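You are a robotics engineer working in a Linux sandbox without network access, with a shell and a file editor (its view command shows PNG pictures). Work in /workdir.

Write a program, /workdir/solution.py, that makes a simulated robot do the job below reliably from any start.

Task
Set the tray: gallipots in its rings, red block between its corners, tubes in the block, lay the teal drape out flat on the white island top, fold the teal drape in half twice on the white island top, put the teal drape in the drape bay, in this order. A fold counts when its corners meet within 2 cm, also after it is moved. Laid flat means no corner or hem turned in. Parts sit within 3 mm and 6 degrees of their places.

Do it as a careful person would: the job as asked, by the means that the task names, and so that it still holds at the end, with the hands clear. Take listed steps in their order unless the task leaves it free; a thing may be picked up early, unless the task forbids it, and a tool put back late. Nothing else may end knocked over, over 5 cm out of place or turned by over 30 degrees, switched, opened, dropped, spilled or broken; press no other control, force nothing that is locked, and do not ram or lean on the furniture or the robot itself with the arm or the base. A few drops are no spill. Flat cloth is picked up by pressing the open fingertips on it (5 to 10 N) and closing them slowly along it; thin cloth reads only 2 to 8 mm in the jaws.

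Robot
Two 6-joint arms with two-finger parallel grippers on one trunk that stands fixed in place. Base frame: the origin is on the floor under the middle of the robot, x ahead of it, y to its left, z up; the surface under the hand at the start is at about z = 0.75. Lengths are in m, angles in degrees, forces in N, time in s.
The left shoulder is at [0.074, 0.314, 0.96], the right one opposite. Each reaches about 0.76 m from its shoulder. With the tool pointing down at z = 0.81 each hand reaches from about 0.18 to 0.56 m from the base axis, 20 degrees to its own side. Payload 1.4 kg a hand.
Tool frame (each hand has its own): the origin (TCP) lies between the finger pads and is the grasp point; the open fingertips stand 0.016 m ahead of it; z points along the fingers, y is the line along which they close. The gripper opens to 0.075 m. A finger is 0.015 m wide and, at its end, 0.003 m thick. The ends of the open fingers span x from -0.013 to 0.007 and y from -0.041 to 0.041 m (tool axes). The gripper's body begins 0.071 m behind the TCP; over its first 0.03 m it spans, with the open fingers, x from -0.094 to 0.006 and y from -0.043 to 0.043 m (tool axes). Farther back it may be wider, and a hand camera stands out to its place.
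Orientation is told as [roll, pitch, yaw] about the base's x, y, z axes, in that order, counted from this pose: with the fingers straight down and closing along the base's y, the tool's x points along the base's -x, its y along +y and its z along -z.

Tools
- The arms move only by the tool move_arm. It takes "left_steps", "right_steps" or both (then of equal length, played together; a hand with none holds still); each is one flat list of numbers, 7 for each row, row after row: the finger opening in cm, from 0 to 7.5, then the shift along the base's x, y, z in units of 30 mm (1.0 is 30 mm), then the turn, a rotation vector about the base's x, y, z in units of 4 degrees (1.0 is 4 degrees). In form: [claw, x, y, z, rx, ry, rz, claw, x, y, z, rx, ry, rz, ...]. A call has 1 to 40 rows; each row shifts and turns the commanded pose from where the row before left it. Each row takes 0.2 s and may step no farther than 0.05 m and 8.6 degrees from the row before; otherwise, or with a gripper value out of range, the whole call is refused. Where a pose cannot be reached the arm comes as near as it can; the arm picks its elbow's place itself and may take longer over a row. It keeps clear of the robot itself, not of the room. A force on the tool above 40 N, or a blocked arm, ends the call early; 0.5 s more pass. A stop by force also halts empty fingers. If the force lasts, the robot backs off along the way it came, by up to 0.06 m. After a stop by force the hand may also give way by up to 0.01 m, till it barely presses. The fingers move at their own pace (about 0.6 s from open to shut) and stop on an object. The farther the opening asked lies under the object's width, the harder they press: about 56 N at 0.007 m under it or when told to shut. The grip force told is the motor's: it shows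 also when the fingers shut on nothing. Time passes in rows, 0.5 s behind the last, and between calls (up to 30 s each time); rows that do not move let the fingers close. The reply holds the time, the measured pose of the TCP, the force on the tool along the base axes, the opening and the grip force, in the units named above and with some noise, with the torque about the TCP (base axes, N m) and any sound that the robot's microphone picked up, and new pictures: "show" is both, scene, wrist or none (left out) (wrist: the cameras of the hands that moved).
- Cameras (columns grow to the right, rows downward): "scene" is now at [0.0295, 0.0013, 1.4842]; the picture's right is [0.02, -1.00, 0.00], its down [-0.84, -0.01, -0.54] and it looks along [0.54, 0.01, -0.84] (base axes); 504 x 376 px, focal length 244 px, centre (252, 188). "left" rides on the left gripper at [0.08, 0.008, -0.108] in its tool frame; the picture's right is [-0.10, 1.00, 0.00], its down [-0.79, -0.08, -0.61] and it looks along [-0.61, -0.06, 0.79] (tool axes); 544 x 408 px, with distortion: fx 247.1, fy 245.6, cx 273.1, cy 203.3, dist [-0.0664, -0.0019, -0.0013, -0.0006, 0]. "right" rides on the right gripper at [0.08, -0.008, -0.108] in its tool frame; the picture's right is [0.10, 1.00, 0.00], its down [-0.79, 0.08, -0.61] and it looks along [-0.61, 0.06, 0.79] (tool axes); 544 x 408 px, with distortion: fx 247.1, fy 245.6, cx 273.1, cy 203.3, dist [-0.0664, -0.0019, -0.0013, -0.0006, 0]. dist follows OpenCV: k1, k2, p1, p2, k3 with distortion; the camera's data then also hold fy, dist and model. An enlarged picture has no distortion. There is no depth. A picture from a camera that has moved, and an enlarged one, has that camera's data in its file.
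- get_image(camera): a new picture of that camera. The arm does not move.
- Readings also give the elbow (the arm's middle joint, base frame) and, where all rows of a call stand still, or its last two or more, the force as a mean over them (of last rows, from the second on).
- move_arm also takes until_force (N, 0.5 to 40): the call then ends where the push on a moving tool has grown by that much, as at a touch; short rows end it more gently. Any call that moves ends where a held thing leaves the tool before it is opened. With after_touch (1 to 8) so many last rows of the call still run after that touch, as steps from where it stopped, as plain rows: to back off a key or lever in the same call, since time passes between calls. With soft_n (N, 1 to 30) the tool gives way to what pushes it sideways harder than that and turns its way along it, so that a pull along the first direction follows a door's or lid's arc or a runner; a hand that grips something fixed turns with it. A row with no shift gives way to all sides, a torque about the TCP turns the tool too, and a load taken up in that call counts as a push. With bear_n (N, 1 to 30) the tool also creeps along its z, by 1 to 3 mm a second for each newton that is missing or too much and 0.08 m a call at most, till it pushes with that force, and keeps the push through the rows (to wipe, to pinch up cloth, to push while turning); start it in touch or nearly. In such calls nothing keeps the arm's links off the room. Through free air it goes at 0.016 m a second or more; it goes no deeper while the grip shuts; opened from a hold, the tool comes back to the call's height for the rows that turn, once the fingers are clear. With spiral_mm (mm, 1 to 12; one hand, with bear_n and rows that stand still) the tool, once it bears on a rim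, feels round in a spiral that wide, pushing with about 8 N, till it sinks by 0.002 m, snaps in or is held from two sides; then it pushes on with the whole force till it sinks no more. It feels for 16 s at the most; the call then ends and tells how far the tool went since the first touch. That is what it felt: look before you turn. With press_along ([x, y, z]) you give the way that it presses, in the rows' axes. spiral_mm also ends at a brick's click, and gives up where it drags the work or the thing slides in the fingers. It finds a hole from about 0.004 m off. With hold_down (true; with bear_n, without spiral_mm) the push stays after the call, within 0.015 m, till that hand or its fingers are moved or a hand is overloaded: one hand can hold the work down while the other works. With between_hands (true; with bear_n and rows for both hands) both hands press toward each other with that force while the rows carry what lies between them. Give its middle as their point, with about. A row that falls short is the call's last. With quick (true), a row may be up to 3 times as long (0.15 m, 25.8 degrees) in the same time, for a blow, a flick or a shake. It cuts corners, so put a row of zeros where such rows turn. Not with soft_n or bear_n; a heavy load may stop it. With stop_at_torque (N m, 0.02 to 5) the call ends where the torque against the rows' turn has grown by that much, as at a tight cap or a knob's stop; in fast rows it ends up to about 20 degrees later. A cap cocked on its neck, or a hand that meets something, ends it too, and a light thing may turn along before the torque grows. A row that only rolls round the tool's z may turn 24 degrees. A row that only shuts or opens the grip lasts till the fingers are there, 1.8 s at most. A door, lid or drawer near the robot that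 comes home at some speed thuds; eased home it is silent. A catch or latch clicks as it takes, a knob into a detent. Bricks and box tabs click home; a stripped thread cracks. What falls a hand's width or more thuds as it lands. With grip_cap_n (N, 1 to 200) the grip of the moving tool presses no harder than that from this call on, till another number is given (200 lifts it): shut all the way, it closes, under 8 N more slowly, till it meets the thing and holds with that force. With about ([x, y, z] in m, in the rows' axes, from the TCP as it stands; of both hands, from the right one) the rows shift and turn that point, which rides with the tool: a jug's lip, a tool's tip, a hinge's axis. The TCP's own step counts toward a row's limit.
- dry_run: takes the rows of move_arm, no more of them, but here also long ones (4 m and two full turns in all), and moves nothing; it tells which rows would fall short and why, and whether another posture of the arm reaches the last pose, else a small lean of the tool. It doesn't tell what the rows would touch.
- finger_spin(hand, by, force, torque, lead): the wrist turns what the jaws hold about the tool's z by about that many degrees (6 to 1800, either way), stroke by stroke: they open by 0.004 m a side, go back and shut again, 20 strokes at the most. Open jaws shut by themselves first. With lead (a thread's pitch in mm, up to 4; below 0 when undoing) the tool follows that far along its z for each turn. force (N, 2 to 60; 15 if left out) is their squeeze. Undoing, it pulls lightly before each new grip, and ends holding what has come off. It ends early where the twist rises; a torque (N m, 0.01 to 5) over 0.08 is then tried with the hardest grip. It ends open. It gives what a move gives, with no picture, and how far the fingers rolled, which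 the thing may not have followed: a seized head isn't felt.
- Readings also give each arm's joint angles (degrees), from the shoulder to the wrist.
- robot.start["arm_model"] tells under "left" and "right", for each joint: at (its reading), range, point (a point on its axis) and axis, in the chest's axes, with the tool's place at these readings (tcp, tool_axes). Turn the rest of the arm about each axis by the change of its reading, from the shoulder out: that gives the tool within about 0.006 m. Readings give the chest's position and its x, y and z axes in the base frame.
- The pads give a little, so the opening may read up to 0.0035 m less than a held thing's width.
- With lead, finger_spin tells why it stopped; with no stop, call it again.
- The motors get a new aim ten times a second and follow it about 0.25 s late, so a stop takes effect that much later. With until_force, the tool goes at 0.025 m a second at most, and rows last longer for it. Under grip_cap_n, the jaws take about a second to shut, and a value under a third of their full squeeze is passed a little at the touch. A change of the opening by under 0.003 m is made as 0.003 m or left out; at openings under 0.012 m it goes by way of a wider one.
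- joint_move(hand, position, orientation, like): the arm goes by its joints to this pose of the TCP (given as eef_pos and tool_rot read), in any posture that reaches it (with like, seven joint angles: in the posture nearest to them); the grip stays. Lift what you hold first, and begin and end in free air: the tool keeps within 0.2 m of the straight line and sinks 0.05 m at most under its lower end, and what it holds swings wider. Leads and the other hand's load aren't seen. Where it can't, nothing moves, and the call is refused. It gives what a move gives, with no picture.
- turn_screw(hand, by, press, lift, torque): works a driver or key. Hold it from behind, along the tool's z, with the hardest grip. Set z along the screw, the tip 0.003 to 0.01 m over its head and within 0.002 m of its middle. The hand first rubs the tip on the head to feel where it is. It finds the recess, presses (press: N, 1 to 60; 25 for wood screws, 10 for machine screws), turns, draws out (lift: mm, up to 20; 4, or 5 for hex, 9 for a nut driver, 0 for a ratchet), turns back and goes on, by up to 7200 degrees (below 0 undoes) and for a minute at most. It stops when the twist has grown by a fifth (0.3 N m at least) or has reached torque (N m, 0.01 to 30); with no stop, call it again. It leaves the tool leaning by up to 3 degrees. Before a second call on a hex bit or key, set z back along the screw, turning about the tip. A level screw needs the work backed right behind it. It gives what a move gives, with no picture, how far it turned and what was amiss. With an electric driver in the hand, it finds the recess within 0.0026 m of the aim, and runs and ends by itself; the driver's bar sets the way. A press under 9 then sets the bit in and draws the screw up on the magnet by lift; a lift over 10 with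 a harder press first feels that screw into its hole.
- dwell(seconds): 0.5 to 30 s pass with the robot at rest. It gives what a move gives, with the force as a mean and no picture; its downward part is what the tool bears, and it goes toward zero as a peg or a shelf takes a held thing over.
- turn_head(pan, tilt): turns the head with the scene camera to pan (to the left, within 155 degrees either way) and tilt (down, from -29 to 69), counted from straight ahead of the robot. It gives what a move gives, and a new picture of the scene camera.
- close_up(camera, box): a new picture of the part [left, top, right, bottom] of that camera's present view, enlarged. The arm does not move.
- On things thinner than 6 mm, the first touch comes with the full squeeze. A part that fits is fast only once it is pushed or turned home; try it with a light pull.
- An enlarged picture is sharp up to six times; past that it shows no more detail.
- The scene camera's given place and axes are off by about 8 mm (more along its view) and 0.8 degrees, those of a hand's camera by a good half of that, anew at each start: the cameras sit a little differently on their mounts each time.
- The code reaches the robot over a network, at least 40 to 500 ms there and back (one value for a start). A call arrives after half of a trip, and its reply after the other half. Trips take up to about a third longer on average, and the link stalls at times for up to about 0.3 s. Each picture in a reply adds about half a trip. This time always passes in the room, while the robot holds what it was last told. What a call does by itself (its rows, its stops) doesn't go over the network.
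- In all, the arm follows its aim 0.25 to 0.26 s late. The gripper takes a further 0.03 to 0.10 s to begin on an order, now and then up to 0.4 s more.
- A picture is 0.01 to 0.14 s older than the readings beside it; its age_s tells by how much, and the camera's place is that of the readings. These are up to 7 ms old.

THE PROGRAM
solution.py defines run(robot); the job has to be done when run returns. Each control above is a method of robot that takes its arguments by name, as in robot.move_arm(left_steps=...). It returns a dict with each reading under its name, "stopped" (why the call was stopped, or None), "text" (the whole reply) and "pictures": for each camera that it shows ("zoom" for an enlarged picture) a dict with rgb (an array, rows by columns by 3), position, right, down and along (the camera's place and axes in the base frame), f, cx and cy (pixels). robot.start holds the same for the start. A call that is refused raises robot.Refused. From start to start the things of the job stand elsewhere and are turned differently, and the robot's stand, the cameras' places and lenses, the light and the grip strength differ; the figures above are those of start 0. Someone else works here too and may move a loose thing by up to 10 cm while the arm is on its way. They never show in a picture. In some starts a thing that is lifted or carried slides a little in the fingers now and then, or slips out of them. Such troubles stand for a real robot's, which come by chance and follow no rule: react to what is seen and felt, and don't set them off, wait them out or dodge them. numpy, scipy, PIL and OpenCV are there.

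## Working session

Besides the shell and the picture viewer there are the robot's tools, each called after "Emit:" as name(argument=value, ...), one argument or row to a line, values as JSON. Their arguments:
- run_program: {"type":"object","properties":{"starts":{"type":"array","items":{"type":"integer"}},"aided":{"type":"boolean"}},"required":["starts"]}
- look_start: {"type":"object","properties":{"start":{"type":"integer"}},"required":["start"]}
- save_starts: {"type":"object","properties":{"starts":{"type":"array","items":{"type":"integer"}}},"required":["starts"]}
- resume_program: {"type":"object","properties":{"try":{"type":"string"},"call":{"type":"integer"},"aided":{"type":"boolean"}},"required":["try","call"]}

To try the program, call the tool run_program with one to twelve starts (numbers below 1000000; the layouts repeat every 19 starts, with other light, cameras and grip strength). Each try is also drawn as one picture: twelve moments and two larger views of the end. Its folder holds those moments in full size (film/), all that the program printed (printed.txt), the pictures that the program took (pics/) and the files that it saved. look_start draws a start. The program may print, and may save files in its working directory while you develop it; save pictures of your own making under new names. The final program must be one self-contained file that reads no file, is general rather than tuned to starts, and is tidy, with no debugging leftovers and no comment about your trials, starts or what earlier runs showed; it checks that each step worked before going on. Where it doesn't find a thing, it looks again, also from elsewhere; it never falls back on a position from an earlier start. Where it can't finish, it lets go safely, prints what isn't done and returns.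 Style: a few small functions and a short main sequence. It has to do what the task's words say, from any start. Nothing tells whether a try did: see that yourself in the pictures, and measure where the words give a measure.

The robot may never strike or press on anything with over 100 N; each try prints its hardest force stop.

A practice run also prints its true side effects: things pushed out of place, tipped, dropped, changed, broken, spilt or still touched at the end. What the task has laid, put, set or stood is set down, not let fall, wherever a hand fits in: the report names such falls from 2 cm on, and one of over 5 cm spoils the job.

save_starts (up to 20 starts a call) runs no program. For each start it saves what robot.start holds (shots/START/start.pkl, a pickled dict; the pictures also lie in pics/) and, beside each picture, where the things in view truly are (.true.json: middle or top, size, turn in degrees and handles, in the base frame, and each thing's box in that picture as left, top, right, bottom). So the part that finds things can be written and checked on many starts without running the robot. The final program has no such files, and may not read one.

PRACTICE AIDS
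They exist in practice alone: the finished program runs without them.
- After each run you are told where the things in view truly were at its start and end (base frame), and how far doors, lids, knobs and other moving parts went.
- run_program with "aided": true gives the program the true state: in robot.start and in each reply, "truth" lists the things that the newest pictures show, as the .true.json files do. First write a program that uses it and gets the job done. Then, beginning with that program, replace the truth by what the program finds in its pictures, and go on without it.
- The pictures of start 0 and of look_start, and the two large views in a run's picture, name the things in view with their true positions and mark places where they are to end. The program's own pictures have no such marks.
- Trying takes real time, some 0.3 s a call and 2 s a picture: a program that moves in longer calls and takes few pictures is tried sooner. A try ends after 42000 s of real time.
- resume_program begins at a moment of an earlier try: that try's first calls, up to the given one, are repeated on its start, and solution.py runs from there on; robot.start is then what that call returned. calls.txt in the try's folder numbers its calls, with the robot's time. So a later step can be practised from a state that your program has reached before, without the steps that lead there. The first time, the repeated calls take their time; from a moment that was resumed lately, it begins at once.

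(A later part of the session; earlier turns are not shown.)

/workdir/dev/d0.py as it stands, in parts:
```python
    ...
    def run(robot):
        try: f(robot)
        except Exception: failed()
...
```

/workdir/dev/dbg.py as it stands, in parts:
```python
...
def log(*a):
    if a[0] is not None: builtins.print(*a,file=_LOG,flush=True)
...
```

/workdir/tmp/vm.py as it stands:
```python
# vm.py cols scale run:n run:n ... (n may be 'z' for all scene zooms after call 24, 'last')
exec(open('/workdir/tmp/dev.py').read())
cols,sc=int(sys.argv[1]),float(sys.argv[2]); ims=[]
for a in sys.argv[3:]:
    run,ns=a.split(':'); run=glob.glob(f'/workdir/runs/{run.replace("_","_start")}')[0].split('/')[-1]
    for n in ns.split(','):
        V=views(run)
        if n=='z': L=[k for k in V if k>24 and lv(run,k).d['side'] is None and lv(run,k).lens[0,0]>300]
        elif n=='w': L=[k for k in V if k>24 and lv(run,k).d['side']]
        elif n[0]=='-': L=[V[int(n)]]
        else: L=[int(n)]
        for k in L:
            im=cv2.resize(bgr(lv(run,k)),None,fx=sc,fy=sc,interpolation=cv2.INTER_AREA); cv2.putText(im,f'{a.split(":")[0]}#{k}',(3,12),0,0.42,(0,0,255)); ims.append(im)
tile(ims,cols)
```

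Emit:
run_program(
  starts=[0,1,2,3,4,5,6,9,10,11,13,14],
  aided=true,
)

```text
start 0: the program ran to its end; ended at 307 s after 147 calls; force stops 0; side effects: none; picture: runs/093_start0/film.png
truly, at the start (base frame, m): steel gallipot middle [0.287, 0.375, 0.765], turned -32.0 degrees; steel gallipot middle [0.36, 0.375, 0.765], turned -90.0 degrees; red tube block middle [0.425, 0.362, 0.764], turned -100.0 degrees; flushing tube middle [0.519, 0.37, 0.794], turned -107.0 degrees; flushing tube middle [0.561, 0.357, 0.794], turned -107.0 degrees; teal drape middle [0.434, -0.245, 0.756], its own corners [[0.354, -0.088, 0.751], [0.28, -0.433, 0.751], [0.496, -0.38, 0.751], [0.569, -0.05, 0.751]], 48% lying open; white island top top [0.475, -0.165, 0.75], turned -90.0 degrees; drape bay top [0.486, 0.18, 0.754], turned -90.0 degrees; transfer tray middle [0.428, 0.18, 0.76], turned -90.0 degrees; island labels drawer middle [0.36, 0.115, 0.617], slid to 0.0 (shut 0.0, open 0.361); white tube stand middle [0.54, 0.363, 0.763], turned -107.0 degrees
truly, at the end (base frame, m): steel gallipot middle [0.287, 0.375, 0.765], turned -32.0 degrees; steel gallipot middle [0.36, 0.375, 0.765], turned -90.0 degrees; red tube block middle [0.425, 0.362, 0.764], turned -100.0 degrees; flushing tube middle [0.519, 0.37, 0.794], turned -107.0 degrees; flushing tube middle [0.561, 0.357, 0.794], turned -107.0 degrees; teal drape middle [0.502, -0.133, 0.753], its own corners [[0.684, -0.161, 0.754], [0.37, -0.219, 0.762], [0.346, -0.237, 0.76], [0.691, -0.212, 0.751]], 49% lying open; white island top top [0.475, -0.165, 0.75], turned -90.0 degrees; drape bay top [0.486, 0.18, 0.754], turned -90.0 degrees; island denuding drawer middle [0.36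, -0.495, 0.617], slid to 0.0 (shut 0.0, open 0.361); yellow carry incubator lid middle [0.329, -0.905, 0.913], turned to -0.0 degrees (shut 0.0, open 95.0); yellow carry incubator middle [0.34, -0.905, 0.838], turned 90.0 degrees; white tube stand middle [0.54, 0.363, 0.763], turned -107.0 degrees
truly, parts that move: island labels drawer slides from 0 (shut) to 361 (open) mm: 0 at the start, 0 to 0 on the way, 0 at the end; island denuding drawer slides from 0 (shut) to 361 (open) mm: 0 at the start, 0 to 0 on the way, 0 at the end; yellow carry incubator lid turns from 0 (shut) to 95 (open) degrees: -0 at the start, -0 to -0 on the way, -0 at the end; island tissue drawer slides from 0 (shut) to 361 (open) mm: 0 at the start, 0 to 0 on the way, 0 at the end; island fourth cable flap turns from 0 (shut) to 95 (open) degrees: -0 at the start, -0 to -0 on the way, -0 at the end; island blocks drawer slides from 0 (shut) to 361 (open) mm: 0 at the start, 0 to 0 on the way, 0 at the end; yellow carry incubator power switch turns from -11 (shut) to 11 (open) degrees: -11 at the start, -11 to -11 on the way, -11 at the end; island third cable flap turns from 0 (shut) to 95 (open) degrees: -0 at the start, -0 to -0 on the way, -0 at the end
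Stopped because the arms would get in each other's way. Not done: fold it in half again, put the drape in its bay.

start 1: the program ran to its end; ended at 467 s after 207 calls; force stops 0; side effects: none; picture: runs/093_start1/film.png
truly, at the start (base frame, m): steel gallipot middle [0.282, 0.377, 0.765], turned 84.0 degrees; steel gallipot middle [0.344, 0.351, 0.765], turned -84.0 degrees; red tube block middle [0.429, 0.376, 0.764], turned -93.0 degrees; flushing tube middle [0.496, 0.386, 0.794], turned -88.0 degrees; flushing tube middle [0.54, 0.387, 0.794], turned -88.0 degrees; teal drape middle [0.413, -0.225, 0.756], its own corners [[0.325, -0.072, 0.751], [0.269, -0.42, 0.751], [0.482, -0.356, 0.751], [0.538, -0.023, 0.752]], 47% lying open; white island top top [0.475, -0.165, 0.75], turned -90.0 degrees; drape bay top [0.486, 0.18, 0.754], turned -90.0 degrees; transfer tray middle [0.428, 0.18, 0.76], turned -90.0 degrees; white tube stand middle [0.518, 0.387, 0.763], turned -88.0 degrees; island labels drawer middle [0.36, 0.115, 0.617], slid to 0.0 (shut 0.0, open 0.361)
truly, at the end (base frame, m): steel gallipot middle [0.282, 0.377, 0.765], turned 84.0 degrees; steel gallipot middle [0.344, 0.351, 0.765], turned -84.0 degrees; red tube block middle [0.429, 0.376, 0.764], turned -93.0 degrees; flushing tube middle [0.496, 0.386, 0.794], turned -88.0 degrees; flushing tube middle [0.54, 0.387, 0.794], turned -88.0 degrees; teal drape middle [0.473, 0.201, 0.762], its own corners [[0.562, 0.147, 0.761], [0.522, 0.247, 0.758], [0.544, 0.1, 0.762], [0.561, 0.097, 0.756]], 23% lying open; white island top top [0.475, -0.165, 0.75], turned -90.0 degrees; drape bay top [0.486, 0.18, 0.754], turned -90.0 degrees; island denuding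 drawer middle [0.36, -0.495, 0.617], slid to 0.0 (shut 0.0, open 0.361); yellow carry incubator lid middle [0.329, -0.905, 0.913], turned to -0.0 degrees (shut 0.0, open 95.0); white tube stand middle [0.518, 0.387, 0.763], turned -88.0 degrees; yellow carry incubator middle [0.34, -0.905, 0.838], turned 90.0 degrees; yellow carry incubator power switch middle [0.472, -0.843, 0.807], turned to -11.0 degrees (shut -11.0, open 11.0)
truly, parts that move: island labels drawer slides from 0 (shut) to 361 (open) mm: 0 at the start, 0 to 0 on the way, 0 at the end; island denuding drawer slides from 0 (shut) to 361 (open) mm: 0 at the start, 0 to 0 on the way, 0 at the end; yellow carry incubator lid turns from 0 (shut) to 95 (open) degrees: -0 at the start, -0 to -0 on the way, -0 at the end; island tissue drawer slides from 0 (shut) to 361 (open) mm: 0 at the start, 0 to 0 on the way, 0 at the end; island blocks drawer slides from 0 (shut) to 361 (open) mm: 0 at the start, 0 to 0 on the way, 0 at the end; yellow carry incubator power switch turns from -11 (shut) to 11 (open) degrees: -11 at the start, -11 to -11 on the way, -11 at the end; island fourth cable flap turns from 0 (shut) to 95 (open) degrees: -0 at the start, -0 to -0 on the way, -0 at the end; island third cable flap turns from 0 (shut) to 95 (open) degrees: -0 at the start, -0 to -0 on the way, -0 at the end

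start 2: the program ran to its end; ended at 417 s after 214 calls; force stops 0; side effects: none; picture: runs/093_start2/film.png
truly, at the start (base frame, m): steel gallipot middle [0.286, 0.352, 0.765], turned -104.0 degrees; steel gallipot middle [0.37, 0.327, 0.765], turned -84.0 degrees; red tube block middle [0.484, 0.326, 0.764], turned -111.0 degrees; flushing tube middle [0.573, 0.314, 0.794], turned -62.0 degrees; flushing tube middle [0.612, 0.335, 0.794], turned -62.0 degrees; teal drape middle [0.353, -0.274, 0.756], its own corners [[0.236, -0.142, 0.751], [0.249, -0.494, 0.751], [0.446, -0.39, 0.751], [0.435, -0.053, 0.751]], 48% lying open; white island top top [0.475, -0.215, 0.75], turned -90.0 degrees; drape bay top [0.486, 0.13, 0.754], turned -90.0 degrees; transfer tray middle [0.428, 0.13, 0.76], turned -90.0 degrees; island labels drawer middle [0.36, 0.065, 0.617], slid to 0.0 (shut 0.0, open 0.361); white tube stand middle [0.593, 0.324, 0.763], turned -62.0 degrees
truly, at the end (base frame, m): steel gallipot middle [0.286, 0.352, 0.765], turned -104.0 degrees; steel gallipot middle [0.37, 0.327, 0.765], turned -84.0 degrees; red tube block middle [0.484, 0.326, 0.764], turned -111.0 degrees; flushing tube middle [0.573, 0.314, 0.794], turned -62.0 degrees; flushing tube middle [0.612, 0.335, 0.794], turned -62.0 degrees; teal drape middle [0.475, 0.138, 0.76], its own corners [[0.546, 0.023, 0.757], [0.551, 0.037, 0.758], [0.54, 0.035, 0.76], [0.548, 0.022, 0.755]], 25% lying open; white island top top [0.475, -0.215, 0.75], turned -90.0 degrees; drape bay top [0.486, 0.13, 0.754], turned -90.0 degrees; island denuding drawer middle [0.36, -0.545, 0.617], slid to 0.0 (shut 0.0, open 0.361)
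truly, parts that move: island labels drawer slides from 0 (shut) to 361 (open) mm: 0 at the start, 0 to 0 on the way, 0 at the end; island denuding drawer slides from 0 (shut) to 361 (open) mm: 0 at the start, 0 to 0 on the way, 0 at the end; yellow carry incubator lid turns from 0 (shut) to 95 (open) degrees: -0 at the start, -0 to -0 on the way, -0 at the end; island tissue drawer slides from 0 (shut) to 361 (open) mm: 0 at the start, 0 to 0 on the way, 0 at the end; island blocks drawer slides from 0 (shut) to 361 (open) mm: 0 at the start, 0 to 0 on the way, 0 at the end; island fourth cable flap turns from 0 (shut) to 95 (open) degrees: -0 at the start, -0 to -0 on the way, -0 at the end

start 3: the program ran to its end; ended at 314 s after 133 calls; force stops 0; side effects: none; picture: runs/093_start3/film.png
truly, at the start (base frame, m): steel gallipot middle [0.314, 0.423, 0.765], turned 122.0 degrees; steel gallipot middle [0.399, 0.449, 0.765], turned -63.0 degrees; red tube block middle [0.531, 0.421, 0.764], turned -99.0 degrees; flushing tube middle [0.629, 0.447, 0.794], turned -86.0 degrees; flushing tube middle [0.673, 0.45, 0.794], turned -86.0 degrees; teal drape middle [0.429, -0.178, 0.756], its own corners [[0.363, -0.015, 0.751], [0.259, -0.352, 0.751], [0.479, -0.318, 0.751], [0.58, 0.004, 0.751]], 47% lying open; white island top top [0.525, -0.115, 0.75], turned -90.0 degrees; drape bay top [0.536, 0.23, 0.754], turned -90.0 degrees; transfer tray middle [0.478, 0.23, 0.76], turned -90.0 degrees; island labels drawer middle [0.41, 0.165, 0.617], slid to 0.0 (shut 0.0, open 0.361)
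truly, at the end (base frame, m): steel gallipot middle [0.314, 0.423, 0.765], turned 122.0 degrees; steel gallipot middle [0.399, 0.449, 0.765], turned -63.0 degrees; red tube block middle [0.531, 0.421, 0.764], turned -99.0 degrees; flushing tube middle [0.629, 0.447, 0.794], turned -86.0 degrees; flushing tube middle [0.673, 0.45, 0.794], turned -86.0 degrees; teal drape middle [0.489, -0.124, 0.754], its own corners [[0.677, -0.198, 0.757], [0.328, -0.218, 0.769], [0.325, -0.233, 0.751], [0.681, -0.198, 0.751]], 48% lying open; white island top top [0.525, -0.115, 0.75], turned -90.0 degrees; drape bay top [0.536, 0.23, 0.754], turned -90.0 degrees; yellow carry incubator lid middle [0.379, -0.855, 0.913], turned to -0.0 degrees (shut 0.0, open 95.0); yellow carry incubator middle [0.39, -0.855, 0.838], turned 90.0 degrees; island denuding drawer middle [0.41, -0.445, 0.617], slid to 0.0 (shut 0.0, open 0.361); yellow carry incubator latch middle [0.497, -0.855, 0.933], turned to 0.0 degrees (shut 0.0, open 90.0)
truly, parts that move: island labels drawer slides from 0 (shut) to 361 (open) mm: 0 at the start, 0 to 0 on the way, 0 at the end; yellow carry incubator lid turns from 0 (shut) to 95 (open) degrees: -0 at the start, -0 to -0 on the way, -0 at the end; island denuding drawer slides from 0 (shut) to 361 (open) mm: 0 at the start, 0 to 0 on the way, 0 at the end; island tissue drawer slides from 0 (shut) to 361 (open) mm: 0 at the start, 0 to 0 on the way, 0 at the end; island blocks drawer slides from 0 (shut) to 361 (open) mm: 0 at the start, 0 to 0 on the way, 0 at the end; yellow carry incubator latch turns from 0 (shut) to 90 (open) degrees: 0 at the start, 0 to 0 on the way, 0 at the end; yellow carry incubator power switch turns from -11 (shut) to 11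 (open) degrees: -11 at the start, -11 to -11 on the way, -11 at the end; island fourth cable flap turns from 0 (shut) to 95 (open) degrees: -0 at the start, -0 to -0 on the way, -0 at the end
Stopped because a place is out of reach. Not done: fold it in half again, put the drape in its bay.

start 4: the program ran to its end; ended at 383 s after 202 calls; force stops 0; side effects: none; picture: runs/093_start4/film.png
truly, at the start (base frame, m): steel gallipot middle [0.306, 0.308, 0.765], turned -158.0 degrees; steel gallipot middle [0.438, 0.328, 0.765], turned -105.0 degrees; red tube block middle [0.497, 0.331, 0.764], turned -91.0 degrees; flushing tube middle [0.553, 0.345, 0.794], turned -90.0 degrees; flushing tube middle [0.597, 0.345, 0.794], turned -90.0 degrees; teal drape middle [0.443, -0.259, 0.756], its own corners [[0.305, -0.148, 0.751], [0.378, -0.493, 0.751], [0.554, -0.357, 0.751], [0.486, -0.026, 0.751]], 47% lying open; white island top top [0.525, -0.215, 0.75], turned -90.0 degrees; drape bay top [0.536, 0.13, 0.754], turned -90.0 degrees; transfer tray middle [0.478, 0.13, 0.76], turned -90.0 degrees; island labels drawer middle [0.41, 0.065, 0.617], slid to 0.0 (shut 0.0, open 0.361); white tube stand middle [0.575, 0.345, 0.763], turned -90.0 degrees
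truly, at the end (base frame, m): steel gallipot middle [0.306, 0.308, 0.765], turned -158.0 degrees; steel gallipot middle [0.438, 0.328, 0.765], turned -105.0 degrees; red tube block middle [0.497, 0.331, 0.764], turned -91.0 degrees; flushing tube middle [0.553, 0.345, 0.794], turned -90.0 degrees; flushing tube middle [0.597, 0.345, 0.794], turned -90.0 degrees; teal drape middle [0.527, 0.152, 0.762], its own corners [[0.615, 0.096, 0.757], [0.502, 0.214, 0.772], [0.607, 0.054, 0.761], [0.606, 0.039, 0.756]], 25% lying open; white island top top [0.525, -0.215, 0.75], turned -90.0 degrees; drape bay top [0.536, 0.13, 0.754], turned -90.0 degrees; island denuding drawer middle [0.41, -0.545, 0.617], slid to 0.0 (shut 0.0, open 0.361)
truly, parts that move: island labels drawer slides from 0 (shut) to 361 (open) mm: 0 at the start, 0 to 0 on the way, 0 at the end; island denuding drawer slides from 0 (shut) to 361 (open) mm: 0 at the start, 0 to 0 on the way, 0 at the end; island tissue drawer slides from 0 (shut) to 361 (open) mm: 0 at the start, 0 to 0 on the way, 0 at the end; island blocks drawer slides from 0 (shut) to 361 (open) mm: 0 at the start, 0 to 0 on the way, 0 at the end; island fourth cable flap turns from 0 (shut) to 95 (open) degrees: -0 at the start, -0 to -0 on the way, -0 at the end; island third cable flap turns from 0 (shut) to 95 (open) degrees: -0 at the start, -0 to -0 on the way, -0 at the end

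start 5: the program ran to its end; ended at 501 s after 227 calls; force stops 0; side effects: none; picture: runs/093_start5/film.png
truly, at the start (base frame, m): steel gallipot middle [0.297, 0.436, 0.765], turned -108.0 degrees; steel gallipot middle [0.391, 0.409, 0.765], turned -100.0 degrees; red tube block middle [0.505, 0.425, 0.764], turned -90.0 degrees; flushing tube middle [0.578, 0.427, 0.794], turned -68.0 degrees; flushing tube middle [0.619, 0.443, 0.794], turned -68.0 degrees; teal drape middle [0.461, -0.187, 0.756], its own corners [[0.399, -0.021, 0.751], [0.286, -0.355, 0.751], [0.508, -0.327, 0.751], [0.617, -0.009, 0.751]], 48% lying open; white island top top [0.525, -0.115, 0.75], turned -90.0 degrees; drape bay top [0.536, 0.23, 0.754], turned -90.0 degrees; transfer tray middle [0.478, 0.23, 0.76], turned -90.0 degrees; island labels drawer middle [0.41, 0.165, 0.617], slid to 0.0 (shut 0.0, open 0.361)
truly, at the end (base frame, m): steel gallipot middle [0.297, 0.436, 0.765], turned -108.0 degrees; steel gallipot middle [0.391, 0.409, 0.765], turned -100.0 degrees; red tube block middle [0.505, 0.425, 0.764], turned -90.0 degrees; flushing tube middle [0.578, 0.427, 0.794], turned -68.0 degrees; flushing tube middle [0.619, 0.443, 0.794], turned -68.0 degrees; teal drape middle [0.49, -0.121, 0.751], its own corners [[0.281, 0.059, 0.751], [0.287, -0.286, 0.751], [0.661, -0.296, 0.751], [0.64, 0.055, 0.751]], 95% lying open; white island top top [0.525, -0.115, 0.75], turned -90.0 degrees; drape bay top [0.536, 0.23, 0.754], turned -90.0 degrees; yellow carry incubator lid middle [0.379, -0.855, 0.913], turned to -0.0 degrees (shut 0.0, open 95.0); island denuding drawer middle [0.41, -0.445, 0.617], slid to 0.0 (shut 0.0, open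 0.361); yellow carry incubator middle [0.39, -0.855, 0.838], turned 90.0 degrees
truly, parts that move: island labels drawer slides from 0 (shut) to 361 (open) mm: 0 at the start, 0 to 0 on the way, 0 at the end; island denuding drawer slides from 0 (shut) to 361 (open) mm: 0 at the start, 0 to 0 on the way, 0 at the end; yellow carry incubator lid turns from 0 (shut) to 95 (open) degrees: -0 at the start, -0 to -0 on the way, -0 at the end; island tissue drawer slides from 0 (shut) to 361 (open) mm: 0 at the start, 0 to 0 on the way, 0 at the end; island fourth cable flap turns from 0 (shut) to 95 (open) degrees: -0 at the start, -0 to -0 on the way, -0 at the end; island blocks drawer slides from 0 (shut) to 361 (open) mm: 0 at the start, 0 to 0 on the way, 0 at the end; yellow carry incubator power switch turns from -11 (shut) to 11 (open) degrees: -11 at the start, -11 to -11 on the way, -11 at the end; island third cable flap turns from 0 (shut) to 95 (open) degrees: -0 at the start, -0 to -0 on the way, -0 at the end
Stopped because the drape would not lie flat. Not done: lay the drape out flat, fold the drape in half, fold it in half again, put the drape in its bay.

start 6: the program ran to its end; ended at 462 s after 201 calls; force stops 0; side effects: none; picture: runs/093_start6/film.png
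truly, at the start (base frame, m): steel gallipot middle [0.335, 0.45, 0.765], turned -66.0 degrees; steel gallipot middle [0.407, 0.444, 0.765], turned -100.0 degrees; red tube block middle [0.478, 0.443, 0.764], turned -91.0 degrees; flushing tube middle [0.542, 0.437, 0.794], turned -93.0 degrees; flushing tube middle [0.586, 0.435, 0.794], turned -93.0 degrees; teal drape middle [0.432, -0.176, 0.756], its own corners [[0.348, -0.021, 0.751], [0.283, -0.368, 0.751], [0.497, -0.309, 0.751], [0.562, 0.022, 0.751]], 48% lying open; white island top top [0.525, -0.115, 0.75], turned -90.0 degrees; drape bay top [0.536, 0.23, 0.754], turned -90.0 degrees; transfer tray middle [0.478, 0.23, 0.76], turned -90.0 degrees; island labels drawer middle [0.41, 0.165, 0.617], slid to 0.0 (shut 0.0, open 0.361); white tube stand middle [0.564, 0.436, 0.763], turned -93.0 degrees
truly, at the end (base frame, m): steel gallipot middle [0.335, 0.45, 0.765], turned -66.0 degrees; steel gallipot middle [0.407, 0.444, 0.765], turned -100.0 degrees; red tube block middle [0.478, 0.443, 0.764], turned -91.0 degrees; flushing tube middle [0.542, 0.437, 0.794], turned -93.0 degrees; flushing tube middle [0.586, 0.435, 0.794], turned -93.0 degrees; teal drape middle [0.51, 0.232, 0.761], its own corners [[0.572, 0.112, 0.757], [0.574, 0.122, 0.758], [0.561, 0.123, 0.76], [0.575, 0.111, 0.755]], 24% lying open; white island top top [0.525, -0.115, 0.75], turned -90.0 degrees; drape bay top [0.536, 0.23, 0.754], turned -90.0 degrees; yellow carry incubator lid middle [0.379, -0.855, 0.913], turned to -0.0 degrees (shut 0.0, open 95.0); island denuding drawer middle [0.41, -0.445, 0.617], slid to 0.0 (shut 0.0, open 0.361); yellow carry incubator middle [0.39, -0.855, 0.838], turned 90.0 degrees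; white tube stand middle [0.564, 0.436, 0.763], turned -93.0 degrees
truly, parts that move: island labels drawer slides from 0 (shut) to 361 (open) mm: 0 at the start, 0 to 0 on the way, 0 at the end; island denuding drawer slides from 0 (shut) to 361 (open) mm: 0 at the start, 0 to 0 on the way, 0 at the end; yellow carry incubator lid turns from 0 (shut) to 95 (open) degrees: -0 at the start, -0 to -0 on the way, -0 at the end; island tissue drawer slides from 0 (shut) to 361 (open) mm: 0 at the start, 0 to 0 on the way, 0 at the end; island blocks drawer slides from 0 (shut) to 361 (open) mm: 0 at the start, 0 to 0 on the way, 0 at the end; island fourth cable flap turns from 0 (shut) to 95 (open) degrees: -0 at the start, -0 to -0 on the way, -0 at the end; island third cable flap turns from 0 (shut) to 95 (open) degrees: -0 at the start, -0 to -0 on the way, -0 at the end

start 9: the program ran to its end; ended at 330 s after 166 calls; force stops 0; side effects: none; picture: runs/093_start9/film.png
truly, at the start (base frame, m): steel gallipot middle [0.295, 0.306, 0.765], turned -78.0 degrees; steel gallipot middle [0.361, 0.283, 0.765], turned -91.0 degrees; red tube block middle [0.435, 0.279, 0.764], turned -99.0 degrees; flushing tube middle [0.529, 0.255, 0.794], turned -75.0 degrees; flushing tube middle [0.571, 0.266, 0.794], turned -75.0 degrees; teal drape middle [0.462, -0.344, 0.756], its own corners [[0.314, -0.248, 0.751], [0.423, -0.584, 0.751], [0.583, -0.43, 0.751], [0.482, -0.108, 0.751]], 48% lying open; white island top top [0.475, -0.265, 0.75], turned -90.0 degrees; drape bay top [0.486, 0.08, 0.754], turned -90.0 degrees; transfer tray middle [0.428, 0.08, 0.76], turned -90.0 degrees; island labels drawer middle [0.36, 0.015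, 0.617], slid to 0.0 (shut 0.0, open 0.361); white tube stand middle [0.55, 0.261, 0.763], turned -75.0 degrees
truly, at the end (base frame, m): steel gallipot middle [0.295, 0.306, 0.765], turned -78.0 degrees; steel gallipot middle [0.361, 0.283, 0.765], turned -91.0 degrees; red tube block middle [0.435, 0.279, 0.764], turned -99.0 degrees; flushing tube middle [0.529, 0.255, 0.794], turned -75.0 degrees; flushing tube middle [0.571, 0.266, 0.794], turned -75.0 degrees; teal drape middle [0.402, -0.195, 0.758], its own corners [[0.474, -0.313, 0.759], [0.516, -0.286, 0.751], [0.287, -0.165, 0.759], [0.488, -0.298, 0.751]], 29% lying open; white island top top [0.475, -0.265, 0.75], turned -90.0 degrees; drape bay top [0.486, 0.08, 0.754], turned -90.0 degrees; island denuding drawer middle [0.36, -0.595, 0.617], slid to 0.0 (shut 0.0, open 0.361)
truly, parts that move: island labels drawer slides from 0 (shut) to 361 (open) mm: 0 at the start, 0 to 0 on the way, 0 at the end; island denuding drawer slides from 0 (shut) to 361 (open) mm: 0 at the start, 0 to 0 on the way, 0 at the end; island tissue drawer slides from 0 (shut) to 361 (open) mm: 0 at the start, 0 to 0 on the way, 0 at the end; island third cable flap turns from 0 (shut) to 95 (open) degrees: -0 at the start, -0 to -0 on the way, -0 at the end; island blocks drawer slides from 0 (shut) to 361 (open) mm: 0 at the start, 0 to 0 on the way, 0 at the end; island fourth cable flap turns from 0 (shut) to 95 (open) degrees: -0 at the start, -0 to -0 on the way, -0 at the end
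Stopped because the corners of the second fold do not meet. Not done: fold it in half again, put the drape in its bay.

start 10: the program ran to its end; ended at 408 s after 201 calls; force stops 0; side effects: none; picture: runs/093_start10/film.png
truly, at the start (base frame, m): steel gallipot middle [0.323, 0.312, 0.765], turned 144.0 degrees; steel gallipot middle [0.421, 0.3, 0.765], turned -82.0 degrees; red tube block middle [0.497, 0.337, 0.764], turned -100.0 degrees; flushing tube middle [0.571, 0.342, 0.794], turned -99.0 degrees; flushing tube middle [0.615, 0.335, 0.794], turned -99.0 degrees; teal drape middle [0.485, -0.261, 0.756], its own corners [[0.338, -0.164, 0.751], [0.444, -0.501, 0.751], [0.605, -0.347, 0.751], [0.507, -0.026, 0.751]], 47% lying open; white island top top [0.525, -0.215, 0.75], turned -90.0 degrees; drape bay top [0.536, 0.13, 0.754], turned -90.0 degrees; transfer tray middle [0.478, 0.13, 0.76], turned -90.0 degrees; island labels drawer middle [0.41, 0.065, 0.617], slid to 0.0 (shut 0.0, open 0.361); white tube stand middle [0.593, 0.339, 0.763], turned -99.0 degrees
truly, at the end (base frame, m): steel gallipot middle [0.323, 0.312, 0.765], turned 144.0 degrees; steel gallipot middle [0.421, 0.3, 0.765], turned -82.0 degrees; red tube block middle [0.497, 0.337, 0.764], turned -100.0 degrees; flushing tube middle [0.571, 0.342, 0.794], turned -99.0 degrees; flushing tube middle [0.615, 0.335, 0.794], turned -99.0 degrees; teal drape middle [0.526, 0.139, 0.76], its own corners [[0.594, 0.026, 0.757], [0.605, 0.038, 0.758], [0.596, 0.033, 0.76], [0.6, 0.033, 0.755]], 25% lying open; white island top top [0.525, -0.215, 0.75], turned -90.0 degrees; drape bay top [0.536, 0.13, 0.754], turned -90.0 degrees; island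 denuding drawer middle [0.41, -0.545, 0.617], slid to 0.0 (shut 0.0, open 0.361)
truly, parts that move: island labels drawer slides from 0 (shut) to 361 (open) mm: 0 at the start, 0 to 0 on the way, 0 at the end; island denuding drawer slides from 0 (shut) to 361 (open) mm: 0 at the start, 0 to 0 on the way, 0 at the end; island tissue drawer slides from 0 (shut) to 361 (open) mm: 0 at the start, 0 to 0 on the way, 0 at the end; island blocks drawer slides from 0 (shut) to 361 (open) mm: 0 at the start, 0 to 0 on the way, 0 at the end; island third cable flap turns from 0 (shut) to 95 (open) degrees: -0 at the start, -0 to -0 on the way, -0 at the end; island fourth cable flap turns from 0 (shut) to 95 (open) degrees: -0 at the start, -0 to -0 on the way, -0 at the end

start 11: the program ran to its end; ended at 420 s after 210 calls; force stops 0; side effects: none; picture: runs/093_start11/film.png
truly, at the start (base frame, m): steel gallipot middle [0.26, 0.421, 0.765], turned 161.0 degrees; steel gallipot middle [0.35, 0.411, 0.765], turned -94.0 degrees; red tube block middle [0.465, 0.419, 0.764], turned 109.0 degrees; flushing tube middle [0.581, 0.422, 0.794], turned -111.0 degrees; flushing tube middle [0.623, 0.407, 0.794], turned -111.0 degrees; teal drape middle [0.469, -0.171, 0.756], its own corners [[0.376, -0.021, 0.751], [0.332, -0.371, 0.751], [0.543, -0.3, 0.751], [0.587, 0.035, 0.751]], 47% lying open; white island top top [0.475, -0.115, 0.75], turned -90.0 degrees; drape bay top [0.486, 0.23, 0.754], turned -90.0 degrees; transfer tray middle [0.428, 0.23, 0.76], turned -90.0 degrees; white tube stand middle [0.602, 0.414, 0.763], turned -111.0 degrees; island labels drawer middle [0.36, 0.165, 0.617], slid to 0.0 (shut 0.0, open 0.361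)
truly, at the end (base frame, m): steel gallipot middle [0.26, 0.421, 0.765], turned 161.0 degrees; steel gallipot middle [0.35, 0.411, 0.765], turned -94.0 degrees; red tube block middle [0.465, 0.419, 0.764], turned 109.0 degrees; flushing tube middle [0.581, 0.422, 0.794], turned -111.0 degrees; flushing tube middle [0.623, 0.407, 0.794], turned -111.0 degrees; teal drape middle [0.473, 0.233, 0.759], its own corners [[0.54, 0.117, 0.758], [0.549, 0.131, 0.758], [0.528, 0.132, 0.761], [0.542, 0.115, 0.755]], 26% lying open; white island top top [0.475, -0.115, 0.75], turned -90.0 degrees; drape bay top [0.486, 0.23, 0.754], turned -90.0 degrees; yellow carry incubator lid middle [0.329, -0.855, 0.913], turned to -0.0 degrees (shut 0.0, open 95.0); yellow carry incubator middle [0.34, -0.855, 0.838], turned 90.0 degrees; island denuding drawer middle [0.36, -0.445, 0.617], slid to 0.0 (shut 0.0, open 0.361); yellow carry incubator power switch middle [0.472, -0.793, 0.807], turned to -11.0 degrees (shut -11.0, open 11.0); yellow carry incubator latch middle [0.447, -0.855, 0.933], turned to 0.0 degrees (shut 0.0, open 90.0); transfer tray middle [0.428, 0.23, 0.76], turned -90.0 degrees
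truly, parts that move: island labels drawer slides from 0 (shut) to 361 (open) mm: 0 at the start, 0 to 0 on the way, 0 at the end; island denuding drawer slides from 0 (shut) to 361 (open) mm: 0 at the start, 0 to 0 on the way, 0 at the end; yellow carry incubator lid turns from 0 (shut) to 95 (open) degrees: -0 at the start, -0 to -0 on the way, -0 at the end; yellow carry incubator latch turns from 0 (shut) to 90 (open) degrees: 0 at the start, 0 to 0 on the way, 0 at the end; island tissue drawer slides from 0 (shut) to 361 (open) mm: 0 at the start, 0 to 0 on the way, 0 at the end; island fourth cable flap turns from 0 (shut) to 95 (open) degrees: -0 at the start, -0 to -0 on the way, -0 at the end; island blocks drawer slides from 0 (shut) to 361 (open) mm: 0 at the start, 0 to 0 on the way, 0 at the end; island third cable flap turns from 0 (shut) to 95 (open) degrees: -0 at the start, -0 to -0 on the way, -0 at the end

start 13: the program ran to its end; ended at 313 s after 146 calls; force stops 0; side effects: none; picture: runs/093_start13/film.png
truly, at the start (base frame, m): steel gallipot middle [0.247, 0.454, 0.765], turned 100.0 degrees; steel gallipot middle [0.361, 0.408, 0.765], turned -108.0 degrees; red tube block middle [0.432, 0.428, 0.764], turned -86.0 degrees; flushing tube middle [0.516, 0.416, 0.794], turned -62.0 degrees; flushing tube middle [0.555, 0.437, 0.794], turned -62.0 degrees; teal drape middle [0.36, -0.146, 0.756], its own corners [[0.237, -0.018, 0.751], [0.267, -0.37, 0.751], [0.458, -0.257, 0.751], [0.432, 0.08, 0.751]], 47% lying open; white island top top [0.475, -0.115, 0.75], turned -90.0 degrees; drape bay top [0.486, 0.23, 0.754], turned -90.0 degrees; transfer tray middle [0.428, 0.23, 0.76], turned -90.0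 degrees; island labels drawer middle [0.36, 0.165, 0.617], slid to 0.0 (shut 0.0, open 0.361); white tube stand middle [0.535, 0.427, 0.763], turned -62.0 degrees
truly, at the end (base frame, m): steel gallipot middle [0.247, 0.454, 0.765], turned 100.0 degrees; steel gallipot middle [0.361, 0.408, 0.765], turned -108.0 degrees; red tube block middle [0.432, 0.428, 0.764], turned -86.0 degrees; flushing tube middle [0.516, 0.416, 0.794], turned -62.0 degrees; flushing tube middle [0.555, 0.437, 0.794], turned -62.0 degrees; teal drape middle [0.489, -0.136, 0.753], its own corners [[0.671, -0.226, 0.758], [0.333, -0.245, 0.76], [0.33, -0.247, 0.751], [0.674, -0.222, 0.751]], 51% lying open; white island top top [0.475, -0.115, 0.75], turned -90.0 degrees; drape bay top [0.486, 0.23, 0.754], turned -90.0 degrees; yellow carry incubator lid middle [0.329, -0.855, 0.913], turned to -0.0 degrees (shut 0.0, open 95.0); island denuding drawer middle [0.36, -0.445, 0.617], slid to 0.0 (shut 0.0, open 0.361); yellow carry incubator middle [0.34, -0.855, 0.838], turned 90.0 degrees; yellow carry incubator latch middle [0.447, -0.855, 0.933], turned to 0.0 degrees (shut 0.0, open 90.0); white tube stand middle [0.535, 0.427, 0.763], turned -62.0 degrees; transfer tray middle [0.428, 0.23, 0.76], turned -90.0 degrees
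truly, parts that move: island labels drawer slides from 0 (shut) to 361 (open) mm: 0 at the start, 0 to 0 on the way, 0 at the end; island denuding drawer slides from 0 (shut) to 361 (open) mm: 0 at the start, 0 to 0 on the way, 0 at the end; yellow carry incubator lid turns from 0 (shut) to 95 (open) degrees: -0 at the start, -0 to -0 on the way, -0 at the end; yellow carry incubator latch turns from 0 (shut) to 90 (open) degrees: 0 at the start, 0 to 0 on the way, 0 at the end; island tissue drawer slides from 0 (shut) to 361 (open) mm: 0 at the start, 0 to 0 on the way, 0 at the end; island blocks drawer slides from 0 (shut) to 361 (open) mm: 0 at the start, 0 to 0 on the way, 0 at the end; island fourth cable flap turns from 0 (shut) to 95 (open) degrees: -0 at the start, -0 to -0 on the way, -0 at the end; island third cable flap turns from 0 (shut) to 95 (open) degrees: -0 at the start, -0 to -0 on the way, -0 at the end
Stopped because a place is out of reach. Not done: fold it in half again, put the drape in its bay.

start 14: the program ran to its end; ended at 450 s after 198 calls; force stops 0; side effects: none; picture: runs/093_start14/film.png
truly, at the start (base frame, m): steel gallipot middle [0.297, 0.261, 0.765], turned -72.0 degrees; steel gallipot middle [0.381, 0.255, 0.765], turned 105.0 degrees; red tube block middle [0.491, 0.275, 0.764], turned -83.0 degrees; flushing tube middle [0.564, 0.294, 0.794], turned -93.0 degrees; flushing tube middle [0.608, 0.292, 0.794], turned -93.0 degrees; teal drape middle [0.379, -0.332, 0.756], its own corners [[0.26, -0.202, 0.751], [0.279, -0.554, 0.751], [0.473, -0.445, 0.751], [0.458, -0.109, 0.751]], 47% lying open; white island top top [0.475, -0.265, 0.75], turned -90.0 degrees; drape bay top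 [0.486, 0.08, 0.754], turned -90.0 degrees; transfer tray middle [0.428, 0.08, 0.76], turned -90.0 degrees; island labels drawer middle [0.36, 0.015, 0.617], slid to 0.0 (shut 0.0, open 0.361); white tube stand middle [0.586, 0.293, 0.763], turned -93.0 degrees
truly, at the end (base frame, m): steel gallipot middle [0.297, 0.261, 0.765], turned -72.0 degrees; steel gallipot middle [0.381, 0.255, 0.765], turned 105.0 degrees; red tube block middle [0.491, 0.275, 0.764], turned -83.0 degrees; flushing tube middle [0.564, 0.294, 0.794], turned -93.0 degrees; flushing tube middle [0.608, 0.292, 0.794], turned -93.0 degrees; teal drape middle [0.517, -0.236, 0.756], its own corners [[0.697, -0.319, 0.76], [0.359, -0.323, 0.76], [0.351, -0.334, 0.751], [0.704, -0.309, 0.751]], 46% lying open; white island top top [0.475, -0.265, 0.75], turned -90.0 degrees; drape bay top [0.486, 0.08, 0.754], turned -90.0 degrees; island denuding drawer middle [0.36, -0.595, 0.617], slid to 0.0 (shut 0.0, open 0.361)
truly, parts that move: island labels drawer slides from 0 (shut) to 361 (open) mm: 0 at the start, 0 to 0 on the way, 0 at the end; island denuding drawer slides from 0 (shut) to 361 (open) mm: 0 at the start, 0 to 0 on the way, 0 at the end; island blocks drawer slides from 0 (shut) to 361 (open) mm: 0 at the start, 0 to 0 on the way, 0 at the end; island fourth cable flap turns from 0 (shut) to 95 (open) degrees: -0 at the start, -0 to -0 on the way, -0 at the end
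Stopped because the drape slipped out of the fingers. Not done: fold it in half again, put the drape in its bay.
```

```bash
cd /workdir; cat > tmp/k.sh <<'E'
#!/bin/bash
# k.sh RUN.. : one-line digest of reports
cd /workdir; for r in "$@"; do for d in $(ls -dv runs/$r*); do echo -n "${d#runs/}: "; grep -E "^NOTE .*(max [0-9]|FAILED)|^NOTE (layers|key|trace)|DUMP|stopped" $d/log.txt | grep -v "NOTE lay_flat\|left the\|blunt .0 0 0 0" | sed -E "s/NOTE (key )?//; s/DUMP [a-z0-9_]* at call /@/; s/, / /g; s/ \| .* (stopped in)/ \1/; s/\[\(.run.*\((.[a-z_]*. [0-9]*)\) \((.[a-z_]*. [0-9]*)\) \((.[a-z_]*. [0-9]*)\)\]/\1 \2 \3/; s/'//g; s/\] \[/,/g; s/\[\[/[/; s/\]\]/]/; s/  */ /g; s/trace corner/c/" | cut -c1-150 | tr '\n' ';' ; echo; done; done
E
tmp/k.sh 093
```

```text
093_start0: V {play: 0.04};@21;@53;fold_once [-53 -2 4,-30 26 28] max 53;@86;turned [-7 53 4,16 33 13] max 53;@101;gather l 0.0023 lean 36 [12. 13.];trace right -24 42 41;c [-14 -8 0] swing [-24 23 0];traced r 0.0023;t [-6 53 3,-7 25 8] max 53;trace left 0 42 145;c [-2 -4 0] swing [-29 -6 0];FAILED Failed("the arms would get in each others way") trace_hem 1381 move 411 play 376;
093_start1: V {play: 0.04 lift: 0.07 give: 0.45 lift_in: -0.07};@21;@53;fold_once [-54 -1 4,-57 -1 4] max 57;@86;turned [-8 58 2,-5 55 6] max 58;@99;gather l 0.0026 lean 36 [12. 12.];trace right -24 42 56;c [-11 -13 0] swing [-36 35 0];traced r 0.0019;t [-2 57 3,-2 67 -2] max 67;trace left 12 54 6;c [-10 -8 0] swing [-23 9 0];traced l 0.0026;t [1 56 3,4 85 -16] max 86;fold_again [-9 46 4,-67 141 1,-27 -1 1] max 156;@160;gather l 0.0032 lean 36 [17. 18.];stow [1 50 5,-39 150 2,-17 3 6] max 155;@207;
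093_start2: V {play: 0.04};@21;@59;fold_once [1 -5 12,-3 4 14] max 14;@91;turned [-4 -2 10,2 8 16] max 18;@106;gather l 0.0023 lean 36 [13. 11.];trace right -24 48 8;c [-6 -9 0] swing [-23 24 0];traced r 0.0025;t [-4 -1 11,-3 6 5] max 11;trace left 12 48 7;c [-5 -3 0] swing [-32 -3 0];traced l 0.0018;t [-4 -1 10,2 4 5] max 10;fold_again [-2 -5 2,-2 9 3,-8 4 6] max 14;@167;gather l 0.0036 lean 36 [19. 20.];stow [-2 1 2,3 15 3,-8 13 5] max 16;@214;
093_start3: V {play: 0.04 lift: 0.07 give: 0.45 lift_in: -0.07};@25;@61;fold_once [-2 -5 9,-11 8 18] max 22;@94;turned [-2 1 6,-7 22 20] max 30;@107;gather l 0.0027 lean 30 [13. 19.];trace right -24 54 999;FAILED Failed(a place is out of reach) take_end 1611 trace_hem 1376 travel 420;
093_start4: V {play: 0.04};@21;@51;fold_once [-53 -2 2,-57 0 4] max 57;@84;turned [-4 54 3,-2 55 6] max 55;@97;gather l 0.0025 lean 36 [14. 11.];trace right -24 48 8;c [-9 -6 0] swing [-23 22 0];traced r 0.0019;t [-4 54 4,-6 68 -5] max 68;trace left 18 54 2;c [-9 -9 0] swing [-13 1 0];traced l 0.0029;t [0 54 3,59 91 -69] max 128;fold_again [-4 49 4,-133 161 7,-13 9 4] max 208;@158;gather l 0.0032 lean 36 [18. 15.];stow [9 57 1,-104 175 16,1 15 5] max 204;@202;
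093_start5: V {play: 0.04 lift: 0.07 give: 0.45 lift_in: -0.07};@21;smooth 1;smooth -1;smooth 1;smooth -1;smooth 1;smooth -1;smooth 1;smooth -1;FAILED Failed(the drape would not lie flat) [(run 1688) (lay_flat 1522)];
093_start6: V {play: 0.04};@21;@49;fold_once [1 -5 10,-3 6 15] max 16;@82;turned [-4 -3 8,4 7 16] max 17;@95;gather l 0.0025 lean 42 [11. 16.];trace right -24 48 14;c [-6 -10 0] swing [-18 20 0];traced r 0.0025;t [-4 -3 8,-10 9 10] max 16;trace left 12 54 1;c [-4 -2 0] swing [-24 -2 0];traced l 0.0018;t [-4 -3 7,2 7 14] max 15;fold_again [-1 -4 2,0 7 7,-11 1 8] max 13;@155;gather l 0.0039 lean 42 [18. 17.];stow [-3 1 2,-1 11 3,-14 12 5] max 19;@201;
093_start9: V {play: 0.04 lift: 0.07 give: 0.45 lift_in: -0.07};@21;@51;fold_once [7 -8 12,-2 3 11] max 16;@86;turned [-7 -8 12,2 4 11] max 16;@99;gather l 0.0025 lean 36 [16. 17.];trace right -24 54 2;c [-12 -9 0] swing [-30 22 0];traced r 0.0017;t [-6 -7 13,5 1 21] max 21;trace left 18 48 15;c [-7 -10 0] swing [-22 3 0];traced l 0.0017;t [-14 -14 10,51 -16 80] max 96;FAILED Failed(the corners of the second fold do not meet) fold_again 1624 fold_strip 1634 check_size 1566;
093_start10: V {play: 0.04};@21;@50;fold_once [8 -7 11,-2 3 15] max 15;@83;turned [-7 -9 11,0 6 16] max 17;@96;gather l 0.0023 lean 36 [10. 13.];trace right -24 42 55;c [-6 -15 0] swing [-24 21 0];traced r 0.0023;t [-7 -8 11,-2 6 4] max 15;trace left 12 48 7;c [-1 -2 0] swing [-32 -6 0];traced l 0.0026;t [-7 -7 11,2 5 5] max 14;fold_again [-6 -12 3,3 7 3,0 4 3] max 21;@157;gather l 0.0075 lean 36 [19. 16.];stow [-6 -7 2,5 5 3,-4 0 5] max 16;@201;
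093_start11: V {play: 0.04 lift: 0.07 give: 0.45 lift_in: -0.07};@21;@53;fold_once [1 -4 8,-7 6 16] max 18;@86;turned [-4 -2 9,2 15 19] max 24;@101;gather l 0.0024 lean 42 [11. 14.];trace right -24 42 48;c [-12 -7 0] swing [-33 27 0];traced r 0.0022;t [-3 -2 8,-1 6 2] max 8;trace left 12 42 104;c [-11 -15 0] swing [-20 10 0];traced l 0.0025;t [-4 -1 9,0 6 2] max 9;fold_again [-3 -3 3,1 14 2,-7 12 8] max 17;@162;gather l 0.0028 lean 36 [16. 17.];stow [-2 2 3,7 16 3,-14 17 6] max 22;@210;
093_start13: V {play: 0.04 lift: 0.07 give: 0.45 lift_in: -0.07};@21;@58;fold_once [4 -5 7,-6 4 17] max 18;@91;turned [-2 -5 6,1 10 18] max 20;@104;gather l 0.0022 lean 42 [11. 14.];trace right -24 42 46;c [-11 -9 0] swing [-34 24 0];traced r 0.0022;t [-3 -5 6,-2 7 4] max 8;trace left -24 54 999;FAILED Failed(a place is out of reach) take_end 1615 trace_hem 1376 travel 420;
093_start14: V {play: 0.04};@21;smooth 1;smooth -1;smooth 1;smooth -1;@116;fold_once [8 -10 9,-4 4 15] max 16;@149;turned [-8 -10 9,-1 10 16] max 18;@162;gather l 0.0026 lean 36 [12. 13.];trace right -24 54 2;c [-12 -2 0] swing [-27 18 0];traced r 0.0;t [-8 -10 9,10 10 8] max 16;FAILED Slipped(the drape slipped out of the fingers) take_end 1611 trace_hem 1388 carry 1409;
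```

```bash
cd /workdir; for s in 5 14; do grep "NOTE size\|DRAPE\|^PEEK\|NOTE scoop" runs/093_start$s/log.txt | cut -c1-130 | sed "s/'top_z'.*'lies/ lies/" | head -36 | tr '\n' ';' | sed 's/NOTE //g; s/, / /g; s/  */ /g'; echo; done; cat tmp/pk.sh
```

```text
scoop left 0.003 taken 0.0324 reach 0.0161;scoop right 0.003 taken 0.0329 reach 0.0127;DRAPE [[317 64 777] [325 -293 782] [697 -293 751] [630 49 751]] { lies_open': 0.91};PEEK 53;DRAPE [[283 62 751] [285 -293 751] [697 -293 751] [630 49 751]] { lies_open': 0.96};size [ 1. 1. 2. -31.] 22;PEEK 63;DRAPE [[330 97 751] [295 -258 751] [702 -301 751] [657 43 751]] { lies_open': 0.96};size [ 4. -4. 1. -33.] 19;PEEK 71;DRAPE [[300 93 751] [288 -263 751] [697 -285 751] [645 60 751]] { lies_open': 0.97};size [ 1. -2. 1. -30.] 22;scoop left 0.0027 taken 0.0352 reach 0.017;scoop right 0.0027 taken 0.0316 reach 0.0141;DRAPE [[320 63 777] [324 -289 781] [698 -298 751] [642 49 751]] { lies_open': 0.93};PEEK 99;DRAPE [[285 62 751] [287 -291 751] [698 -298 751] [642 49 751]] { lies_open': 0.97};size [ -2. -0. 1. -17.] 16;PEEK 109;DRAPE [[314 83 751] [292 -271 751] [700 -306 751] [660 43 751]] { lies_open': 0.97};size [ 1. -3. 2. -30.] 18;PEEK 117;DRAPE [[287 79 751] [287 -276 751] [694 -290 751] [635 53 751]] { lies_open': 0.97};size [ 0. -5. 2. -27.] 22;scoop left 0.0027 taken 0.0343 reach 0.0134;scoop right 0.0027 taken 0.0313 reach 0.0153;DRAPE [[319 64 776] [324 -289 782] [697 -299 751] [655 52 751]] { lies_open': 0.93};PEEK 145;DRAPE [[286 64 751] [284 -288 751] [697 -299 751] [655 52 751]] { lies_open': 0.98};size [ -2. -1. 2. -17.] 16;PEEK 155;DRAPE [[318 86 751] [289 -268 751] [698 -310 751] [654 37 752]] { lies_open': 0.96};size [ 0. -1. 1. -34.] 20;PEEK 163;DRAPE [[283 79 751] [282 -275 751] [690 -291 751] [629 51 751]]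 { lies_open': 0.98};size [ 1. -6. 3. -32.] 26;
scoop left 0.0026 taken 0.0334 reach 0.0131;scoop right 0.0026 taken 0.0335 reach 0.014;DRAPE [[304 -89 784] [308 -446 783] [679 -452 751] [622 -130 751]] { lies_open': 0.93};PEEK 59;DRAPE [[271 -89 751] [266 -444 751] [679 -452 751] [622 -130 751]] { lies_open': 0.99};size [ 1. 0. -3. -34.] 34;PEEK 67;DRAPE [[313 -62 751] [273 -417 751] [680 -465 751] [646 -140 751]] { lies_open': 0.99};size [ 3. -2. -1. -36.] 32;PEEK 75;DRAPE [[279 -66 751] [266 -422 751] [673 -446 751] [627 -125 751]] { lies_open': 0.99};size [ 3. -5. -3. -35.] 33;scoop left 0.0026 taken 0.0329 reach 0.0124;scoop right 0.0026 taken 0.0321 reach 0.0154;DRAPE [[302 -89 774] [305 -443 784] [683 -451 751] [652 -112 751]] { lies_open': 0.95};PEEK 105;DRAPE [[269 -94 751] [270 -444 760] [684 -451 751] [652 -112 751]] { lies_open': 1.0};size [ 2. -1. -3. -14.] 22;PEEK 113;DRAPE [[289 -79 751] [273 -430 759] [685 -457 751] [673 -110 751]] { lies_open': 1.0};size [ 4. -4. -2. -7.] 16;PEEK 116;DRAPE [[289 -79 751] [273 -430 759] [685 -457 751] [673 -110 751]] { lies_open': 1.0};size [ 4. -4. -3. -6.] 15;DRAPE [[289 -79 751] [273 -430 759] [685 -457 751] [673 -110 751]] { lies_open': 1.0};scoop right 0.0029 taken 0.0311 reach 0.0161;scoop left 0.0026 taken 0.035 reach 0.0125;DRAPE [[450 -96 777] [430 -437 781] [468 -448 751] [491 -92 751]] { lies_open': 0.52};size [ 5. 2. -4. 1.] 10;PEEK 149;DRAPE [[499 -102 760] [464 -444 766] [468 -448 751] [491 -92 751]] { lies_open': 0.52};DRAPE [[675 -312 760] [338 -324 767] [339 -334 751] [683 -302 751]] { lies_open': 0.5};PEEK 182;PEEKW 189;DRAPE [[696 -319 760] [361 -320 759] [351 -330 751] [704 -309 751]] { lies_open': 0.44};
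#!/bin/bash
# pk.sh cols scale RUN.. : montage of the PEEK pictures
cd /workdir; c=$1; s=$2; shift 2; a=""; for r in "$@"; do for d in runs/$r*; do n=$(grep -E "^PEEK$W " $d/log.txt | sed 's/.* //' | paste -sd,); [ -n "$n" ] && a="$a $(echo ${d#runs/} | sed 's/_start/_/'):$n"; done; done; python3 tmp/vm.py $c $s $a > /dev/null
```

```bash
cd /workdir && python3 tmp/vm.py 4 0.7 093_5:53,99,145,163 093_14:59,75,105,113 >/dev/null; for s in 0 1 2 3 4 6 9 10 11 13; do grep -m2 "DRAPE" runs/093_start$s/log.txt | tail -1| cut -c1-130; done
```

```text
DRAPE [[258, 10, 751], [263, -344, 751], [674, -346, 751], [676, 11, 751]] {'top_z': 0.758, 'lies_open': 1.0}
DRAPE [[268, 13, 751], [275, -341, 751], [690, -335, 751], [685, 21, 752]] {'top_z': 0.754, 'lies_open': 1.0}
DRAPE [[256, -36, 751], [254, -391, 751], [669, -394, 751], [673, -38, 751]] {'top_z': 0.755, 'lies_open': 1.0}
DRAPE [[290, 59, 751], [290, -295, 751], [705, -299, 751], [707, 58, 751]] {'top_z': 0.757, 'lies_open': 1.0}
DRAPE [[280, -36, 751], [281, -392, 751], [696, -393, 751], [697, -37, 752]] {'top_z': 0.756, 'lies_open': 1.0}
DRAPE [[288, 63, 751], [284, -291, 756], [700, -296, 751], [704, 60, 751]] {'top_z': 0.758, 'lies_open': 0.99}
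DRAPE [[265, -87, 751], [269, -443, 751], [683, -434, 751], [676, -78, 751]] {'top_z': 0.758, 'lies_open': 1.0}
DRAPE [[287, -34, 751], [293, -388, 751], [708, -385, 751], [704, -29, 752]] {'top_z': 0.756, 'lies_open': 1.0}
DRAPE [[264, 64, 751], [266, -290, 751], [678, -293, 751], [681, 63, 751]] {'top_z': 0.755, 'lies_open': 1.0}
DRAPE [[259, 58, 751], [275, -295, 751], [686, -284, 751], [677, 72, 751]] {'top_z': 0.758, 'lies_open': 1.0}
```

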